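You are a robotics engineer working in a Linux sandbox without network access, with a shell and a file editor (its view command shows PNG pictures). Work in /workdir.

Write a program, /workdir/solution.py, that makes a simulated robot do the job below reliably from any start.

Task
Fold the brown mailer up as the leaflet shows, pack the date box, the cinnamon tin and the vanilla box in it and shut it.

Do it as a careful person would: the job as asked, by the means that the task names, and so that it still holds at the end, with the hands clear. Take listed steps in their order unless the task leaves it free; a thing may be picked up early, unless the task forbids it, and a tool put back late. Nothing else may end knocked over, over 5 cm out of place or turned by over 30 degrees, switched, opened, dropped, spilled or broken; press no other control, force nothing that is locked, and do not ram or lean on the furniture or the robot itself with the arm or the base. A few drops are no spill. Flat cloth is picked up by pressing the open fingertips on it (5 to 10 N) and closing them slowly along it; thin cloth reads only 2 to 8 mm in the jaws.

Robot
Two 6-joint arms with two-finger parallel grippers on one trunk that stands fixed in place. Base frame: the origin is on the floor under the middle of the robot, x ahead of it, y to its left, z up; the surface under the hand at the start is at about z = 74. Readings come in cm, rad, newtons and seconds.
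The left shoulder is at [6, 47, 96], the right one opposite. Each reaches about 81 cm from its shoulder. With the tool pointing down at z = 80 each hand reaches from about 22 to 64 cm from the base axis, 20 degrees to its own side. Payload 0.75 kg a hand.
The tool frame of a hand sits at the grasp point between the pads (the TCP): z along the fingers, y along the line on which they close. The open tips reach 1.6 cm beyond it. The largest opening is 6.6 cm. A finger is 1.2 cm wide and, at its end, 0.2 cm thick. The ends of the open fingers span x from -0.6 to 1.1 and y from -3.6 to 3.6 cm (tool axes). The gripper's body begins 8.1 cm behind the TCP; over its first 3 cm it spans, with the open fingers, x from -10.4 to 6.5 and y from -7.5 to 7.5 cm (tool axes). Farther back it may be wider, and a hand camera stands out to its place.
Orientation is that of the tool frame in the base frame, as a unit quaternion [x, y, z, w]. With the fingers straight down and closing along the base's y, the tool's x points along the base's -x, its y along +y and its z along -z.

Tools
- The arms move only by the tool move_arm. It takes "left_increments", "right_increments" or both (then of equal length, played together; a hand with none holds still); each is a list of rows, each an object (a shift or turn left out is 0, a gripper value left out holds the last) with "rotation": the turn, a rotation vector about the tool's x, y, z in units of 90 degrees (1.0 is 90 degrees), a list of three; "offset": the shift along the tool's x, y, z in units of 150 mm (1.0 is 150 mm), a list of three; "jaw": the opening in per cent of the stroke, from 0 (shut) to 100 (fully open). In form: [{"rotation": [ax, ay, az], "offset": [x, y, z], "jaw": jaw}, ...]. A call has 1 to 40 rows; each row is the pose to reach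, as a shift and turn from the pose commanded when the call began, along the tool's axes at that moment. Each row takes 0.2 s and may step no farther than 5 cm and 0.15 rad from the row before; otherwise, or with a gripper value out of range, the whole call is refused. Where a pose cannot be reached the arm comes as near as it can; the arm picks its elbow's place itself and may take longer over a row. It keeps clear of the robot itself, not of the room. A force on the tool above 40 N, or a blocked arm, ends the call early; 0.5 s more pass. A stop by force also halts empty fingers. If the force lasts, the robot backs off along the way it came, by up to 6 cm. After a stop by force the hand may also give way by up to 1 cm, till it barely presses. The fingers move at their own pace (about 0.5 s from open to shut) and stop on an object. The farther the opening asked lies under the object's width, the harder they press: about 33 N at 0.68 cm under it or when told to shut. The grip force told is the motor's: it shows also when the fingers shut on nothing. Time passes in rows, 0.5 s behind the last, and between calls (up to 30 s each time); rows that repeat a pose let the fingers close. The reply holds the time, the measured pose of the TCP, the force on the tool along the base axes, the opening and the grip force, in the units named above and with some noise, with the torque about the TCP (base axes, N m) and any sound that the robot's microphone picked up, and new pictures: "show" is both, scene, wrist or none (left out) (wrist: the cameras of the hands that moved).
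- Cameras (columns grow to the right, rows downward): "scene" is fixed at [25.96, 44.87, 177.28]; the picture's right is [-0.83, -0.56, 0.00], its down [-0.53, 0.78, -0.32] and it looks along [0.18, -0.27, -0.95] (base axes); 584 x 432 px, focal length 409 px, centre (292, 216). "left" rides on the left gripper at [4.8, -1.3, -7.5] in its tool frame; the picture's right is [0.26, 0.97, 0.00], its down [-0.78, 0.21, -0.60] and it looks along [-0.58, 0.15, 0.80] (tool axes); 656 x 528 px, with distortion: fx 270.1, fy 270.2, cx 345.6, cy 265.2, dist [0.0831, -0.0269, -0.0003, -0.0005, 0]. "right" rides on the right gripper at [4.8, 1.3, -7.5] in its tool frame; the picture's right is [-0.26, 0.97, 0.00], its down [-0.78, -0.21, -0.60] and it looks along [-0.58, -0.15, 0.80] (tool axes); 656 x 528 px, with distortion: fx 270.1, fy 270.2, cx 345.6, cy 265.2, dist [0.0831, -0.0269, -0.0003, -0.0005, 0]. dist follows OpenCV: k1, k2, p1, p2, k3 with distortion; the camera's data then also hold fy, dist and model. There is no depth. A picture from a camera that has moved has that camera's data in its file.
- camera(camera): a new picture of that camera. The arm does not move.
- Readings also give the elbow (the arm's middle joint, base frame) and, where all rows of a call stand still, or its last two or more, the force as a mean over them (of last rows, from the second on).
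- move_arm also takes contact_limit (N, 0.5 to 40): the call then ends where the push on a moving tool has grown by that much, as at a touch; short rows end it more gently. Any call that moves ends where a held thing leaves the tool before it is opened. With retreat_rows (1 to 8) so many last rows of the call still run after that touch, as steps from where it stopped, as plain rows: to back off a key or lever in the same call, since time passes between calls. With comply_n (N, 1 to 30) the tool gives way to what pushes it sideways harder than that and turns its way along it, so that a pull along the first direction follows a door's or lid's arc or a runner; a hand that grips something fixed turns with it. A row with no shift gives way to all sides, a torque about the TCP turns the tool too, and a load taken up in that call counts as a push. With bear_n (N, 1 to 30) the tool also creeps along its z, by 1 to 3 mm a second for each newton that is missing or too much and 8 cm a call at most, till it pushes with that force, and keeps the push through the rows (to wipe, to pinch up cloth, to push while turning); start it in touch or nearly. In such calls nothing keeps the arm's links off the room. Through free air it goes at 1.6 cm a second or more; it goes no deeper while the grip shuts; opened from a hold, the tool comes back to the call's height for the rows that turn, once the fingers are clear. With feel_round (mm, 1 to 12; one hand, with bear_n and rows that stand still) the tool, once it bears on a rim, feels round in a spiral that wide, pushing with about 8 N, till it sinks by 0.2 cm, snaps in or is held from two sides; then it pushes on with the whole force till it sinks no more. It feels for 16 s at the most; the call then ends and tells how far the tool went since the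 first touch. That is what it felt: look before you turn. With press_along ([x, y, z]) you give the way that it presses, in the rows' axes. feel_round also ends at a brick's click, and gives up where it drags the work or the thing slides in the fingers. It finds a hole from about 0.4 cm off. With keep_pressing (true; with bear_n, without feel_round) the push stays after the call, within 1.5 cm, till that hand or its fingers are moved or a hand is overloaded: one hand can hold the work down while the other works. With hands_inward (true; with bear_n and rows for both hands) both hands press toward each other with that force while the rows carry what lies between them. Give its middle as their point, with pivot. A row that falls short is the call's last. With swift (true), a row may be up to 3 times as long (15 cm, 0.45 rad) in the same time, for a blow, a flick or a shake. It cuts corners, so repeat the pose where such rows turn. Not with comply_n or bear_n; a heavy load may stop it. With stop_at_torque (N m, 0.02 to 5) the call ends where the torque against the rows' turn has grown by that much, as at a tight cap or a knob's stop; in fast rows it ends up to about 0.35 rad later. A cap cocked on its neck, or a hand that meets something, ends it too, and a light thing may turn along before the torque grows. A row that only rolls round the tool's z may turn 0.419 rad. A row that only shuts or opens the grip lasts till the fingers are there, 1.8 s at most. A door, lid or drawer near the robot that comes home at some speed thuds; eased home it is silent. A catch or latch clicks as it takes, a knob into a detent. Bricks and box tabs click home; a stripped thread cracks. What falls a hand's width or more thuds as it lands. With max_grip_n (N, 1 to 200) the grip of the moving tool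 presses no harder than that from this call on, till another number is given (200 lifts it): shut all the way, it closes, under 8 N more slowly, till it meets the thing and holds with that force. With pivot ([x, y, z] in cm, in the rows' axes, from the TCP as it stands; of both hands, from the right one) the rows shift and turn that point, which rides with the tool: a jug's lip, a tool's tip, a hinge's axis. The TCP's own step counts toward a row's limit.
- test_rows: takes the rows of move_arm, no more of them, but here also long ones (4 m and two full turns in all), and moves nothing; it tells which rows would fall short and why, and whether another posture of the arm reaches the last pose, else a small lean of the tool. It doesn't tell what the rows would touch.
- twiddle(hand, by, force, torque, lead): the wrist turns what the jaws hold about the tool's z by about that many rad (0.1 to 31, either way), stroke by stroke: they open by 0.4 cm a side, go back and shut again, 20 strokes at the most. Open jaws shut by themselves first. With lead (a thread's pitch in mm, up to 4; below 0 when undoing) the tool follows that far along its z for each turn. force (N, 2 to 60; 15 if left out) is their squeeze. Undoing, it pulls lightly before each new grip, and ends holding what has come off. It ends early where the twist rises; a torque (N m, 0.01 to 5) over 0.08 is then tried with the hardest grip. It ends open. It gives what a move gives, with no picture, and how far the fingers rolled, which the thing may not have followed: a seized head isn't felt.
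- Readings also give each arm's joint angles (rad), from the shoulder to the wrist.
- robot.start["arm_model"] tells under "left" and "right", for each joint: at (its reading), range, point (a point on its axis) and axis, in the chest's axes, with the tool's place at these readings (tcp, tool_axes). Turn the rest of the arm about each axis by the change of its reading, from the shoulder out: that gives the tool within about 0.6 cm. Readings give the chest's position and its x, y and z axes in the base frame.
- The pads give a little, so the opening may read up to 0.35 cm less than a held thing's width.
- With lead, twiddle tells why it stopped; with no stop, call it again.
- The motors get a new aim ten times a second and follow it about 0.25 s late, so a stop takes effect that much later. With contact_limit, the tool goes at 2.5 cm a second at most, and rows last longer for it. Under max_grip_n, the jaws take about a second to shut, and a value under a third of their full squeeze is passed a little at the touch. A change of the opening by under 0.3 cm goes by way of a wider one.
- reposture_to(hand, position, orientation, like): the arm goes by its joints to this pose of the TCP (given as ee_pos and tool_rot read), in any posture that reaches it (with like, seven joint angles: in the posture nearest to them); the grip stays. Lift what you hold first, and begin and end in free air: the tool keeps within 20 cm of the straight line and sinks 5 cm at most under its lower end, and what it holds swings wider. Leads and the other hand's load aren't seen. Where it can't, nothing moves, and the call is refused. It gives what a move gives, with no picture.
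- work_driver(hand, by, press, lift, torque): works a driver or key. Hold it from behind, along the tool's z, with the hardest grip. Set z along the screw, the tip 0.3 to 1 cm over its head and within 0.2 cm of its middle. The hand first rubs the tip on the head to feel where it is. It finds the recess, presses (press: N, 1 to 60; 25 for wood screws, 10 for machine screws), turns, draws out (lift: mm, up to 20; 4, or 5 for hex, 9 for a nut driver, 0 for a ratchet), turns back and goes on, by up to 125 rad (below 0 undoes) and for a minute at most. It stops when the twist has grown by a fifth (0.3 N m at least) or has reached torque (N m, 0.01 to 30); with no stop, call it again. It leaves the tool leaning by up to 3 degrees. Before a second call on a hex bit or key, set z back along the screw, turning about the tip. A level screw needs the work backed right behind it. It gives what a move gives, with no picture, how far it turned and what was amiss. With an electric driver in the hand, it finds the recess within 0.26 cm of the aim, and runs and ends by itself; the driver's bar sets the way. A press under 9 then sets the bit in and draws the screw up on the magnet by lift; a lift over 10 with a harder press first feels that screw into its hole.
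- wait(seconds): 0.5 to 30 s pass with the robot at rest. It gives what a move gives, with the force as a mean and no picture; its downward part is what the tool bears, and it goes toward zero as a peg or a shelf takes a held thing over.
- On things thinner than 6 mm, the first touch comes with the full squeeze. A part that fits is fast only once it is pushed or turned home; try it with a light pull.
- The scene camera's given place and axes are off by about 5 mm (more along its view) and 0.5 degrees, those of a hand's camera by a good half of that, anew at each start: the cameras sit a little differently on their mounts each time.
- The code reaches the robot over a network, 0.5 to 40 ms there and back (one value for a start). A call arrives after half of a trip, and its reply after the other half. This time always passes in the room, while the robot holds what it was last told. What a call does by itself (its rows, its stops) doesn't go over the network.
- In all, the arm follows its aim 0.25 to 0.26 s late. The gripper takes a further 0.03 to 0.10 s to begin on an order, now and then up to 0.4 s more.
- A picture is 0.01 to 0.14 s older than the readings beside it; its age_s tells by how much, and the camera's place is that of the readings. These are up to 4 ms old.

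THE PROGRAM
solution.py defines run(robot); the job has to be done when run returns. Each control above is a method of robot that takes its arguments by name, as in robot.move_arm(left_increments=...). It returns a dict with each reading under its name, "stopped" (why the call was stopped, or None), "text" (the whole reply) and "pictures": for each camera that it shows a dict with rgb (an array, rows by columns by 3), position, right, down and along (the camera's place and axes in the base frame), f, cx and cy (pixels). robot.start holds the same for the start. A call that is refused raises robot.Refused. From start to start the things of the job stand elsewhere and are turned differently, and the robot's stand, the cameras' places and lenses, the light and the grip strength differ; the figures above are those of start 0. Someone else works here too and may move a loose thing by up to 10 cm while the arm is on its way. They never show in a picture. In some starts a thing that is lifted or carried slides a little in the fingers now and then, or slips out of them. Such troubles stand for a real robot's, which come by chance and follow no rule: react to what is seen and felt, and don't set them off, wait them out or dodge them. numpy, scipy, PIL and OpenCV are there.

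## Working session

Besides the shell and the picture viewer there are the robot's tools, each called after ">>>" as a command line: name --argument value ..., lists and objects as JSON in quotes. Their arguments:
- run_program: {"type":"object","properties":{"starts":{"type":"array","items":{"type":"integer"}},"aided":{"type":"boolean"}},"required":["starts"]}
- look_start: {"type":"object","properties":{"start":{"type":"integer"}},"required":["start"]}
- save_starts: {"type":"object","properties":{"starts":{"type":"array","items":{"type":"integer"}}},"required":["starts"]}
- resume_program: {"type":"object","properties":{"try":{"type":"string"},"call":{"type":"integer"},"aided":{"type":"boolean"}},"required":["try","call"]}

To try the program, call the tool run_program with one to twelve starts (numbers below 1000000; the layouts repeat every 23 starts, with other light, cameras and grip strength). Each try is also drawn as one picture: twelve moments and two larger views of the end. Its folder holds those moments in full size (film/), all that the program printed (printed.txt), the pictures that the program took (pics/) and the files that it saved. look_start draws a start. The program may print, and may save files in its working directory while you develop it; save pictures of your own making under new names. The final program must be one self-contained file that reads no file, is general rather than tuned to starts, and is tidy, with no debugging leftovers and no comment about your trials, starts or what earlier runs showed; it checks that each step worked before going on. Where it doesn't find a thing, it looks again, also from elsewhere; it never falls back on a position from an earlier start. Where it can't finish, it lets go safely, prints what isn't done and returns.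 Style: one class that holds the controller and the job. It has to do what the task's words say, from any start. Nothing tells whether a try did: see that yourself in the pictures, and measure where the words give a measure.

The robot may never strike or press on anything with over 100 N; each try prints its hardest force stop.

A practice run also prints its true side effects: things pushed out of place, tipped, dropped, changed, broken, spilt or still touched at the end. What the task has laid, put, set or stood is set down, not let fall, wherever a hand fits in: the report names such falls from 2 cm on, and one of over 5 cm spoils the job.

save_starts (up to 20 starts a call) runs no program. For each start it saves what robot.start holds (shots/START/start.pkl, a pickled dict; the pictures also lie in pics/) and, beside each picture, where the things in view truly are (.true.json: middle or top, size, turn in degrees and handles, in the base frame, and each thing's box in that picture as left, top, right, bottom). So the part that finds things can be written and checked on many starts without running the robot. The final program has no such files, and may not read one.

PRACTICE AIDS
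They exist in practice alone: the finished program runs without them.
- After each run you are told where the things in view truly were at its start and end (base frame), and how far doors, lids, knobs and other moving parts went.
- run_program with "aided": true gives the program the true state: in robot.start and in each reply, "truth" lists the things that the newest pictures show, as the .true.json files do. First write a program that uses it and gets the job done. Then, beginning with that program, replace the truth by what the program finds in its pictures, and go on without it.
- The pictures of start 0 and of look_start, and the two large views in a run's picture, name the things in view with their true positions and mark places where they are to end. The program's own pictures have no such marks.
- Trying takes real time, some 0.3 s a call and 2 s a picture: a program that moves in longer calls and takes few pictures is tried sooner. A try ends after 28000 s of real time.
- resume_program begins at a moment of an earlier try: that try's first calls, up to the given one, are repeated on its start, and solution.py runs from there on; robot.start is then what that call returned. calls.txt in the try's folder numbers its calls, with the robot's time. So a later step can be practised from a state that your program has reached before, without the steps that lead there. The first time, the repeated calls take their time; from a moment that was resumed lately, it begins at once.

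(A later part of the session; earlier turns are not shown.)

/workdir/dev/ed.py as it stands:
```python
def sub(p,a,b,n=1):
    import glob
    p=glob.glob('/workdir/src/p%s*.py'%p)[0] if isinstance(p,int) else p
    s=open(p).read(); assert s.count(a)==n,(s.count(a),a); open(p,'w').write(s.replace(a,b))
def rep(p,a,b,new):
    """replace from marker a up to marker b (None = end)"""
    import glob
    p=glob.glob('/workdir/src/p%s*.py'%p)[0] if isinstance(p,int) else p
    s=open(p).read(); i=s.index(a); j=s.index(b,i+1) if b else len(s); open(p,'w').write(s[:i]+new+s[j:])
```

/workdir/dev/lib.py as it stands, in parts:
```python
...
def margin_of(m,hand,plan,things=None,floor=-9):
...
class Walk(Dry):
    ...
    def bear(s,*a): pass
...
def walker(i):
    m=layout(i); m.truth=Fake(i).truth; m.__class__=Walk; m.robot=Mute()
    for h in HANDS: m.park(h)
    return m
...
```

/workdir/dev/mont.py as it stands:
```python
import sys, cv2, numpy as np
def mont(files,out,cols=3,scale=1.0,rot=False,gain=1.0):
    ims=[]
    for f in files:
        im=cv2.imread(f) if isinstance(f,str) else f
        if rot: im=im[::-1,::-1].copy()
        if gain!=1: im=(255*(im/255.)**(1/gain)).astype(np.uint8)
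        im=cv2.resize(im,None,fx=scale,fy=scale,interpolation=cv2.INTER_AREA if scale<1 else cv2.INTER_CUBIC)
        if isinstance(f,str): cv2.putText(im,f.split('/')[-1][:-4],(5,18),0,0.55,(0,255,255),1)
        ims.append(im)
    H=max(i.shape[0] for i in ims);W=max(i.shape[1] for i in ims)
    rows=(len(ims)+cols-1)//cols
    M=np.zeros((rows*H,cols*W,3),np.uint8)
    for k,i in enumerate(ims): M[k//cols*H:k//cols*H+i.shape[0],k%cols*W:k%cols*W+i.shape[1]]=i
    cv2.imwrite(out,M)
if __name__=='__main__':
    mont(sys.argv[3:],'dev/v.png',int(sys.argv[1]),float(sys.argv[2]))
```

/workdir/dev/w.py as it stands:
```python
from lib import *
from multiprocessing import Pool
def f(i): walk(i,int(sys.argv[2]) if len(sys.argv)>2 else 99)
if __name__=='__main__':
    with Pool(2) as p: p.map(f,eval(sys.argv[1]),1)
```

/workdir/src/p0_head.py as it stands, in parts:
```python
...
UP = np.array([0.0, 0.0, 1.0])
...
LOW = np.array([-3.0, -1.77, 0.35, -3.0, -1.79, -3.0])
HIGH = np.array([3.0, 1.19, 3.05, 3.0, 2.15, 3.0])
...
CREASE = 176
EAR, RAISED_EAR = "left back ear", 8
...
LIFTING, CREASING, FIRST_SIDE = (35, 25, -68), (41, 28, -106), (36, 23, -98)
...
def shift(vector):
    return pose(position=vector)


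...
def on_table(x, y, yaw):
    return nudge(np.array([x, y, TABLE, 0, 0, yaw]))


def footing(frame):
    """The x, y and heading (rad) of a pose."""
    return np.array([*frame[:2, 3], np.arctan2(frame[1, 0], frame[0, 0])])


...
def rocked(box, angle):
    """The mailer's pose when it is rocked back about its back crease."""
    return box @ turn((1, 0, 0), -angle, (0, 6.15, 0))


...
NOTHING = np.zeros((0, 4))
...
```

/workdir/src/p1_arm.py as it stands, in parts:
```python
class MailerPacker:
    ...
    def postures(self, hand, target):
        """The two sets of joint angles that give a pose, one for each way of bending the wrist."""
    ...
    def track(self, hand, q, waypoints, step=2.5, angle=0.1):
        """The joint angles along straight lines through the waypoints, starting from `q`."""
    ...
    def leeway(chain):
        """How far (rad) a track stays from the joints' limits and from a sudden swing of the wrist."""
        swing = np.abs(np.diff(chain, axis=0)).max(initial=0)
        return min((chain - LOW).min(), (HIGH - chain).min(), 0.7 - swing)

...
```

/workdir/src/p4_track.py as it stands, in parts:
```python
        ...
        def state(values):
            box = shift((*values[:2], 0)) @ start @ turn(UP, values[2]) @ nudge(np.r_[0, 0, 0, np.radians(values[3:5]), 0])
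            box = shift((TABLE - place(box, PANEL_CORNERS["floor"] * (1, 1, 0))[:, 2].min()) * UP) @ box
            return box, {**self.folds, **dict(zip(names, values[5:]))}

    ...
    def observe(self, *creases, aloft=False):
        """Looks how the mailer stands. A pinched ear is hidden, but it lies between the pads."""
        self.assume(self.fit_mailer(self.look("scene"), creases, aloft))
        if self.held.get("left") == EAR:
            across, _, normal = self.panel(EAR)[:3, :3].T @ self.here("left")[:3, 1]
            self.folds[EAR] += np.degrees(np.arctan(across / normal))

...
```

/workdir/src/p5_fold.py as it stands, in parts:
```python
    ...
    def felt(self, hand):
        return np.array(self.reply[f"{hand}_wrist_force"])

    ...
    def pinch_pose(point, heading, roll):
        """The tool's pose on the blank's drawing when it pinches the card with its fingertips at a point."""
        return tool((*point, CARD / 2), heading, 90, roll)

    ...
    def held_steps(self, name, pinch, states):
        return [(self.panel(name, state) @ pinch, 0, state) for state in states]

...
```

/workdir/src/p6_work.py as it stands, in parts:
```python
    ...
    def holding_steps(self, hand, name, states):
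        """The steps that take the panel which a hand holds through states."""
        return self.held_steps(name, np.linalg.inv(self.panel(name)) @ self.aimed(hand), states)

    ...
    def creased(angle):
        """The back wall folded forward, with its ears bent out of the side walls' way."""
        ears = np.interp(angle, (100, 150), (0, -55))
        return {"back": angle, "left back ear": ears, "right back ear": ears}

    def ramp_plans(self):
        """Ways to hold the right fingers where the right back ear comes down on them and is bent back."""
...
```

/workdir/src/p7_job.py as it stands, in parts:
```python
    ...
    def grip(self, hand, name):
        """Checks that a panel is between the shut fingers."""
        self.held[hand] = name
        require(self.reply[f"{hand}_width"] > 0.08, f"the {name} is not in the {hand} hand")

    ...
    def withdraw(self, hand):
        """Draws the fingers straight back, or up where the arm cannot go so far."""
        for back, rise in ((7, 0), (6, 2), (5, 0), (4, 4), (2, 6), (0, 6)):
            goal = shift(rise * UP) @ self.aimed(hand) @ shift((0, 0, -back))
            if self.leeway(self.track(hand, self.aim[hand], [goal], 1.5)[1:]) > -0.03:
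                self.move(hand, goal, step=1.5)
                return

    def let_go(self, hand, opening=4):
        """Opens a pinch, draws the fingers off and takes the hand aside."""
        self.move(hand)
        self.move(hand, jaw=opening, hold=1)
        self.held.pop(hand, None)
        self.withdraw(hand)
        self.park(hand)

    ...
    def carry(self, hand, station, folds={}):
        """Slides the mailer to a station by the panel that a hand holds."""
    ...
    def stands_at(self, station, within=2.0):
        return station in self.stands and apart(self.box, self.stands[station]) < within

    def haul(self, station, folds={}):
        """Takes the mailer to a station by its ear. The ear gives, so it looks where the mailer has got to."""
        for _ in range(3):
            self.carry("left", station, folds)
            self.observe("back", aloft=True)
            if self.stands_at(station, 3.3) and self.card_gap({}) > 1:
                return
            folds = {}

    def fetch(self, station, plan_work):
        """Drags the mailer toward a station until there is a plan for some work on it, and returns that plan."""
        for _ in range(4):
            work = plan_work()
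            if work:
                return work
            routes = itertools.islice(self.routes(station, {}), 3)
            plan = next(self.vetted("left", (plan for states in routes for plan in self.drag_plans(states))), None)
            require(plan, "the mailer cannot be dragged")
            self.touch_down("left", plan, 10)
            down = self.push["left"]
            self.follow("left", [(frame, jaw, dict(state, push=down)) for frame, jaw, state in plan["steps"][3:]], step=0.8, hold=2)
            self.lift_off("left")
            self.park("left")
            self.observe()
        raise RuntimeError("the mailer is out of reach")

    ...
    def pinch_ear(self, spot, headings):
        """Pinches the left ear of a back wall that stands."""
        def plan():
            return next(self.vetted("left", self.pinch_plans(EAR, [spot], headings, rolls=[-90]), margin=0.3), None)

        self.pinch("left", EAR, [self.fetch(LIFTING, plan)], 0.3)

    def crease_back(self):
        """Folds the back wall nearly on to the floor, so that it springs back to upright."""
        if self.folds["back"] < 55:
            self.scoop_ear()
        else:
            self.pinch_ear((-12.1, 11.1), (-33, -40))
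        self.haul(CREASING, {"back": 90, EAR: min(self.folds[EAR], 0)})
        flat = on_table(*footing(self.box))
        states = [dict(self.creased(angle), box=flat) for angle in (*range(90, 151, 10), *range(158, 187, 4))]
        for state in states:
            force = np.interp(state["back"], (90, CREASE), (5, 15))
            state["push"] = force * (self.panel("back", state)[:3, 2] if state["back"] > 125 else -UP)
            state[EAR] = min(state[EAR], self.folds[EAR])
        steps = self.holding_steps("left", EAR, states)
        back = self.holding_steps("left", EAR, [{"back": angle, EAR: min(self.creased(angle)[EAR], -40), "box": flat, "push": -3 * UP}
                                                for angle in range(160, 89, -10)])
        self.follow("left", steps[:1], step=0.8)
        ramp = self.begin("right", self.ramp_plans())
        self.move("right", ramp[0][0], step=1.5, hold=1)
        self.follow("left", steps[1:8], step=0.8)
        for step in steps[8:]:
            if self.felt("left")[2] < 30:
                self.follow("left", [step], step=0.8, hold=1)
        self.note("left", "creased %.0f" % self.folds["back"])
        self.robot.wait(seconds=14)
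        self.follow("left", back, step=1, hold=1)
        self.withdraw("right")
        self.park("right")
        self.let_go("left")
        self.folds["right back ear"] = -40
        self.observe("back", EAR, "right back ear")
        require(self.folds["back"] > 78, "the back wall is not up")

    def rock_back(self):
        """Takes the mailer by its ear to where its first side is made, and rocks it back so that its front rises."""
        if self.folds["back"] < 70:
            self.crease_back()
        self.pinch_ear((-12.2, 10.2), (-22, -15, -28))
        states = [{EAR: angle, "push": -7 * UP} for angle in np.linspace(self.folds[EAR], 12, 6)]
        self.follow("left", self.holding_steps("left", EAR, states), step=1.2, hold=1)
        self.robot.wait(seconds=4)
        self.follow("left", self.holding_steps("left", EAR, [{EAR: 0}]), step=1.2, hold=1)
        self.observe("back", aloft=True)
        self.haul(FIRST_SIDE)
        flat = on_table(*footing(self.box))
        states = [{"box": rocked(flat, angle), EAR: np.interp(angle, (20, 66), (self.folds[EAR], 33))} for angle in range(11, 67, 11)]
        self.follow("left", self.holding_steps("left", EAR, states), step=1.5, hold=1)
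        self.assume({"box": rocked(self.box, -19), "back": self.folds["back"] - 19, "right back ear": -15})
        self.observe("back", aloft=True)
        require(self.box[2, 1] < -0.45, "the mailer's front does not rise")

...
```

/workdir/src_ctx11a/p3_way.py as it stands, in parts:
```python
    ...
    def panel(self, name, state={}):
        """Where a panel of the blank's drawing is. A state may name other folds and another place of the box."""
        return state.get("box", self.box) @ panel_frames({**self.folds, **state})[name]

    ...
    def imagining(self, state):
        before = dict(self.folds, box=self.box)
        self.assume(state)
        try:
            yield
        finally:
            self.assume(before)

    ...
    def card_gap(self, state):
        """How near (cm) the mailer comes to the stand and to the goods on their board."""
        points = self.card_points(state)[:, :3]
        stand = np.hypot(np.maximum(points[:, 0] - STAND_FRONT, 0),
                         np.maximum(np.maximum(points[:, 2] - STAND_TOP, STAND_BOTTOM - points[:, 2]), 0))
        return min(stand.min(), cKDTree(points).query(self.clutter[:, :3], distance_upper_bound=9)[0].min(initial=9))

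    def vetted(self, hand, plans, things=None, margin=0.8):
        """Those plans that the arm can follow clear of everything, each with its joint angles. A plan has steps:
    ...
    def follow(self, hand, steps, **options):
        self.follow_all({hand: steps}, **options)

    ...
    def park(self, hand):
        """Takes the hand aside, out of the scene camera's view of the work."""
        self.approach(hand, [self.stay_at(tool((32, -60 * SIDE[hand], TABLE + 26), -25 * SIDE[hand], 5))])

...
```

```bash
cd /workdir/dev; python3 - <<'E'
from ed import *
sub(7,'(*range(90, 151, 10), *range(158, 187, 4))]','(*range(90, 151, 10), 158, 164, 170, CREASE)]')
sub(7,'''            if self.felt("left")[2] < 30:
                self.follow("left", [step], step=0.8, hold=1)
''','''            if self.felt("left")[2] < 27:
                self.follow("left", [step], step=0.8, hold=1)
        self.bear("left", 33)
''')
E
cat > t21.py <<'E'
from lib import *
m=walker(1)
pin=m.pinch_pose((-11.7,11.1),-35,-90)
for x,y in ((41,28),(41,31),(44,25),(38,28),(44,30),(39,24)):
    o=[]
    for yaw in (-125,-115,-106,-97,-89,-80):
        m.box=on_table(x,y,np.radians(yaw)); P=[m.panel(EAR,m.creased(a))@pin for a in (90,120,150,165,176)]
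        ch=max((m.track('left',q,P,99,9)[1:] for q in m.postures('left',P[0])),key=m.leeway); L=np.minimum(ch-LOW,HIGH-ch); i,j=np.unravel_index(L.argmin(),L.shape)
        with m.imagining({'back':90}): r=next(m.vetted('right',m.ramp_plans(),m.clutter[:0]),None) is not None
        o.append('%d: %.2f(s%d j%d)%s'%(yaw,m.leeway(ch),i,j,'' if r else ' NORAMP'))
    print(x,y,' | '.join(o))
E
export OMP_NUM_THREADS=1; python3 t21.py; timeout 500 python3 w.py "range(23)" 3
```

```text
41 28 -125: -0.02(s0 j4) | -115: 0.01(s0 j4) | -106: 0.02(s0 j4) | -97: -0.01(s0 j1) | -89: -0.14(s0 j1) | -80: -0.31(s4 j2) NORAMP
41 31 -125: -0.02(s0 j4) | -115: 0.00(s0 j4) | -106: 0.02(s0 j4) | -97: 0.03(s0 j4) NORAMP | -89: -0.08(s0 j1) NORAMP | -80: -0.24(s4 j2) NORAMP
44 25 -125: -0.11(s0 j1) | -115: -0.01(s0 j1) | -106: 0.02(s0 j1) | -97: 0.00(s0 j1) | -89: -0.14(s0 j1) | -80: -0.35(s0 j1) NORAMP
38 28 -125: 0.00(s0 j4) NORAMP | -115: 0.02(s0 j4) | -106: 0.03(s0 j4) | -97: -0.06(s0 j1) | -89: -0.19(s4 j2) | -80: -0.34(s4 j2) NORAMP
44 30 -125: -0.17(s0 j4) | -115: -0.02(s0 j4) | -106: 0.01(s0 j1) NORAMP | -97: 0.03(s0 j1) NORAMP | -89: -0.05(s0 j1) NORAMP | -80: -0.22(s0 j1) NORAMP
39 24 -125: -0.00(s0 j4) NORAMP | -115: 0.02(s0 j4) | -106: 0.03(s0 j1) | -97: -0.11(s0 j1) | -89: -0.26(s4 j2) | -80: -0.44(s4 j2)
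 1 (35 20 -80) FAIL the back wall up: RuntimeError('the left hand cannot reach') at crease_back:1477>follow:716>follow_all:720>drive:370>leg:358
 0 (35 30 -91) FAIL the back wall up: RuntimeError('the left hand cannot reach') at crease_back:1477>follow:716>follow_all:720>drive:370>leg:358
 3 (28 23 -86) FAIL the back wall up: RuntimeError('the left hand cannot reach') at crease_back:1477>follow:716>follow_all:720>drive:370>leg:358
 2 (40 23 -66) FAIL the back wall up: RuntimeError('the left hand cannot reach') at crease_back:1477>follow:716>follow_all:720>drive:370>leg:358
 4 (31 14 -74) FAIL the back wall up: RuntimeError('the left hand cannot reach') at crease_back:1477>follow:716>follow_all:720>drive:370>leg:358
 5 (36 29 -66) FAIL the back wall up: RuntimeError('the left hand cannot reach') at crease_back:1477>follow:716>follow_all:720>drive:370>leg:358
 6 (40 24 -69) FAIL the back wall up: RuntimeError('the left hand cannot reach') at crease_back:1477>follow:716>follow_all:720>drive:370>leg:358
 7 (27 32 -93) FAIL the back wall up: RuntimeError('the left hand cannot reach') at crease_back:1477>follow:716>follow_all:720>drive:370>leg:358
 8 (32 18 -90) FAIL the back wall up: RuntimeError('the left hand cannot reach') at crease_back:1477>follow:716>follow_all:720>drive:370>leg:358
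 9 (38 32 -92) FAIL the back wall up: RuntimeError('the left hand cannot reach') at crease_back:1477>follow:716>follow_all:720>drive:370>leg:358
11 (32 25 -60) FAIL the back wall up: RuntimeError('the left hand cannot reach') at crease_back:1477>follow:716>follow_all:720>drive:370>leg:358
12 (34 25 -87) FAIL the back wall up: RuntimeError('the left hand cannot reach') at crease_back:1477>follow:716>follow_all:720>drive:370>leg:358
10 (44 27 -57) FAIL the back wall up: RuntimeError('the left hand cannot reach') at crease_back:1477>follow:716>follow_all:720>drive:370>leg:358
13 (38 11 -59) FAIL the back wall up: RuntimeError('the left hand cannot reach') at crease_back:1477>follow:716>follow_all:720>drive:370>leg:358
14 (34 20 -79) FAIL the back wall up: RuntimeError('the left hand cannot reach') at crease_back:1477>follow:716>follow_all:720>drive:370>leg:358
16 (34 32 -114) FAIL the back wall up: RuntimeError('the left hand cannot reach') at crease_back:1477>follow:716>follow_all:720>drive:370>leg:358
17 (38 22 -66) FAIL the back wall up: RuntimeError('the left hand cannot reach') at crease_back:1477>follow:716>follow_all:720>drive:370>leg:358
18 (34 29 -57) FAIL the back wall up: RuntimeError('the left hand cannot reach') at crease_back:1477>follow:716>follow_all:720>drive:370>leg:358
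15 (44 28 -32) FAIL the back wall up: RuntimeError('the left hand cannot reach') at crease_back:1477>follow:716>follow_all:720>drive:370>leg:358
19 (38 29 -90) FAIL the back wall up: RuntimeError('the left hand cannot reach') at crease_back:1477>follow:716>follow_all:720>drive:370>leg:358
21 (50 31 6) FAIL the back wall up: RuntimeError('the left hand cannot reach') at crease_back:1477>follow:716>follow_all:720>drive:370>leg:358
22 (33 22 -86) FAIL the back wall up: RuntimeError('the left hand cannot reach') at crease_back:1477>follow:716>follow_all:720>drive:370>leg:358
20 (41 30 -54) FAIL the back wall up: RuntimeError('the left hand cannot reach') at crease_back:1477>follow:716>follow_all:720>drive:370>leg:358
```

```bash
cd /workdir/dev; cat > t21.py <<'E'
from lib import *
m=walker(1); m.clutter=m.clutter[:0]; m.folds['back']=90
def lee(P):
    ch=max((m.track('left',q,P,99,9)[1:] for q in m.postures('left',P[0])),key=m.leeway); L=np.minimum(ch-LOW,HIGH-ch); i,j=np.unravel_index(L.argmin(),L.shape)
    return '%5.2f(%d,%d%s)'%(m.leeway(ch),i,j,'+' if ch[i,j]>0 else '-')
for x,y,yaw in ((41,28,-106),(36,25,-98),(38,27,-90)):
    m.box=on_table(x,y,np.radians(yaw)); print(x,y,yaw)
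    for skew in (10,20,28,35,45):
        pin=m.pinch_pose((-12.2,10.4),-skew,-90)
        o=[lee([m.panel(EAR,{EAR:e})@pin@shift((0,0,-b)) for b in (5,0)]) for e in (-40,-20,0,15)]
        S=[{"box": rocked(m.box, a), EAR: np.interp(a, (20, 66), (5, 33))} for a in range(0, 67, 11)]
        plan={'steps':m.held_steps(EAR,pin,S),'touch':[EAR,'back']}
        print(' skew',skew,' '.join(o),'rock',lee([s[0] for s in plan['steps']]),'clear %.1f'%margin_of(m,'left',plan,NOTHING)[0])
E
export OMP_NUM_THREADS=1; python3 t21.py
```

```text
41 28 -106
 skew 10 -0.40(1,1+) -0.39(0,1+) -0.00(0,1+)  0.18(0,1+) rock  0.04(2,1+) clear -0.7
 skew 20 -0.34(1,1+) -0.32(0,1+)  0.13(0,1+)  0.29(1,1+) rock  0.10(2,1+) clear 0.9
 skew 28 -0.30(1,1+) -0.09(0,1+)  0.24(0,1+)  0.37(1,1+) rock  0.04(6,1+) clear 1.7
 skew 35 -0.22(0,1+)  0.06(0,1+)  0.31(1,1+)  0.43(1,1+) rock -0.07(6,1+) clear -9.0
 skew 45 -0.16(0,1+)  0.22(0,1+)  0.40(1,1+)  0.51(1,1+) rock -0.27(6,1+) clear -9.0
36 25 -98
 skew 10 -0.28(0,1+)  0.06(0,1+)  0.24(0,1+)  0.28(0,4-) rock  0.25(2,1+) clear -0.7
 skew 20 -0.06(0,1+)  0.19(0,1+)  0.36(1,1+)  0.42(0,4-) rock  0.32(2,1+) clear 0.9
 skew 28  0.08(0,1+)  0.30(0,1+)  0.42(1,5-)  0.53(1,1+) rock  0.32(6,1+) clear 1.7
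 skew 35  0.20(0,1+)  0.38(1,1+)  0.48(1,5-)  0.58(1,1+) rock  0.27(6,1+) clear 0.7
 skew 45  0.35(0,1+)  0.48(1,1+)  0.59(1,5-)  0.58(1,1+) rock  0.18(6,1+) clear -0.5
38 27 -90
 skew 10 -0.17(0,1+)  0.10(0,1+)  0.27(0,1+)  0.31(0,4-) rock  0.27(2,4-) clear -0.7
 skew 20  0.01(0,1+)  0.23(0,1+)  0.34(1,5-)  0.46(0,4-) rock  0.35(2,1+) clear 0.9
 skew 28  0.14(0,1+)  0.34(0,1+)  0.41(0,4-)  0.55(1,1+) rock  0.35(6,1+) clear 1.7
 skew 35  0.24(0,1+)  0.41(1,1+)  0.50(0,4-)  0.56(1,1+) rock  0.30(6,1+) clear 0.7
 skew 45  0.38(0,1+)  0.51(1,1+)  0.59(1,5-)  0.57(1,5-) rock  0.21(6,1+) clear -0.5
```

```bash
cd /workdir/dev; python3 - <<'E'
from ed import *
rep(7,'    def haul(','    def fetch(','')
sub(7,'''        self.haul(CREASING, {"back": 90, EAR: min(self.folds[EAR], 0)})
''','''        self.carry("left", CREASING, {"back": 90, EAR: min(self.folds[EAR] + 12, 0)})
        self.observe("back", aloft=True)
''')
sub(7,'''        back = self.holding_steps("left", EAR, [{"back": angle, EAR: min(self.creased(angle)[EAR], -40), "box": flat, "push": -3 * UP}
                                                for angle in range(160, 89, -10)])
''','')
sub(7,'''            state[EAR] = min(state[EAR], self.folds[EAR])
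''','''            state[EAR] = np.interp(state["back"], (100, 150), (self.folds[EAR], -55))
''')
sub(7,'''        self.follow("left", back, step=1, hold=1)
        self.withdraw("right")
        self.park("right")
        self.let_go("left")
        self.folds["right back ear"] = -40
        self.observe("back", EAR, "right back ear")
''','''        self.follow("left", [(frame, jaw, dict(state, push=-3 * UP)) for frame, jaw, state in steps[7::-1]], step=1, hold=1)
        self.withdraw("right")
        self.park("right")
        self.grip("left", EAR)
        self.folds["right back ear"] = -40
        self.observe("back", aloft=True)
        self.carry("left", FIRST_SIDE, {EAR: 0})
        self.let_go("left")
        self.folds[EAR] = -12
        self.observe("back", EAR, "right back ear")
''')
rep(7,'        self.pinch_ear((-12.2, 10.2)','        flat = on_table(*footing(self.box))\n        states = [{"box": rocked','''        self.pinch_ear((-12.2, 10.3), (-25, -20, -30))
        self.observe(aloft=True)
        for _ in range(3):
            if not (self.stands_at(FIRST_SIDE, 3.0) and self.card_gap({}) > 1.2):
                self.carry("left", FIRST_SIDE)
                self.observe(aloft=True)
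''')
sub(7,'''        """Takes the mailer by its ear to where its first side is made, and rocks it back so that its front rises."""''',
'''        """Takes the mailer by its ear, in a grip that keeps clear of the wing, and rocks it back so that its front rises.
        The ear gives, so it looks where the mailer has got to."""''')
E
export OMP_NUM_THREADS=1; timeout 570 python3 w.py "range(23)" 3
```

```text
 0 (35 30 -91) | (36 29 -98) 2s | (36 29 -98) 2s
 1 (35 20 -80) | (36 23 -98) 1s | (36 23 -98) 2s
 2 (40 23 -66) | (36 23 -98) 2s | (36 23 -98) 2s
 3 (28 23 -86) | (36 23 -98) 1s | (36 23 -98) 3s
 4 (31 14 -74) | (36 23 -98) 1s | (36 23 -98) 2s
 5 (36 29 -66) | (36 27 -98) 2s | (36 27 -98) 2s
 6 (40 24 -69) | (36 23 -98) 1s | (36 23 -98) 1s
 7 (27 32 -93) | (36 29 -98) 2s | (36 29 -98) 2s
 8 (32 18 -90) | (36 23 -98) 1s | (36 23 -98) 2s
 9 (38 32 -92) | (36 28 -98) 2s | (36 28 -98) 2s
11 (32 25 -60) | (36 24 -98) 2s | (36 24 -98) 2s
10 (44 27 -57) | (36 23 -98) 4s | (36 23 -98) 2s
12 (34 25 -87) | (36 24 -98) 1s | (36 24 -98) 1s
13 (38 11 -59) | (36 23 -98) 1s | (36 23 -98) 2s
14 (34 20 -79) | (36 23 -98) 1s | (36 23 -98) 2s
16 (34 32 -114) | (36 28 -98) 2s | (36 28 -98) 1s
15 (44 28 -32) | (36 24 -98) 5s | (36 24 -98) 1s
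17 (38 22 -66) | (36 23 -98) 1s | (36 23 -98) 1s
18 (34 29 -57) | (36 23 -98) 1s | (36 23 -98) 1s
19 (38 29 -90) | (36 27 -98) 1s | (36 27 -98) 1s
21 (50 31 6) | (36 27 -98) 1s | (36 27 -98) 1s
20 (41 30 -54) | (36 23 -98) 3s | (36 23 -98) 1s
22 (33 22 -86) | (36 23 -98) 1s | (36 23 -98) 1s
```

```bash
cd /workdir; ls; wc -l src/*
```

```text
dev
pics
runs
shots
solution.py
src
src_ctx10a
src_ctx11a
src_ctx2
src_ctx9a
start0
   254 src/p0_head.py
   176 src/p1_arm.py
   148 src/p2_see.py
   198 src/p3_way.py
   176 src/p4_track.py
   165 src/p5_fold.py
   163 src/p6_work.py
   524 src/p7_job.py
  1804 total
```

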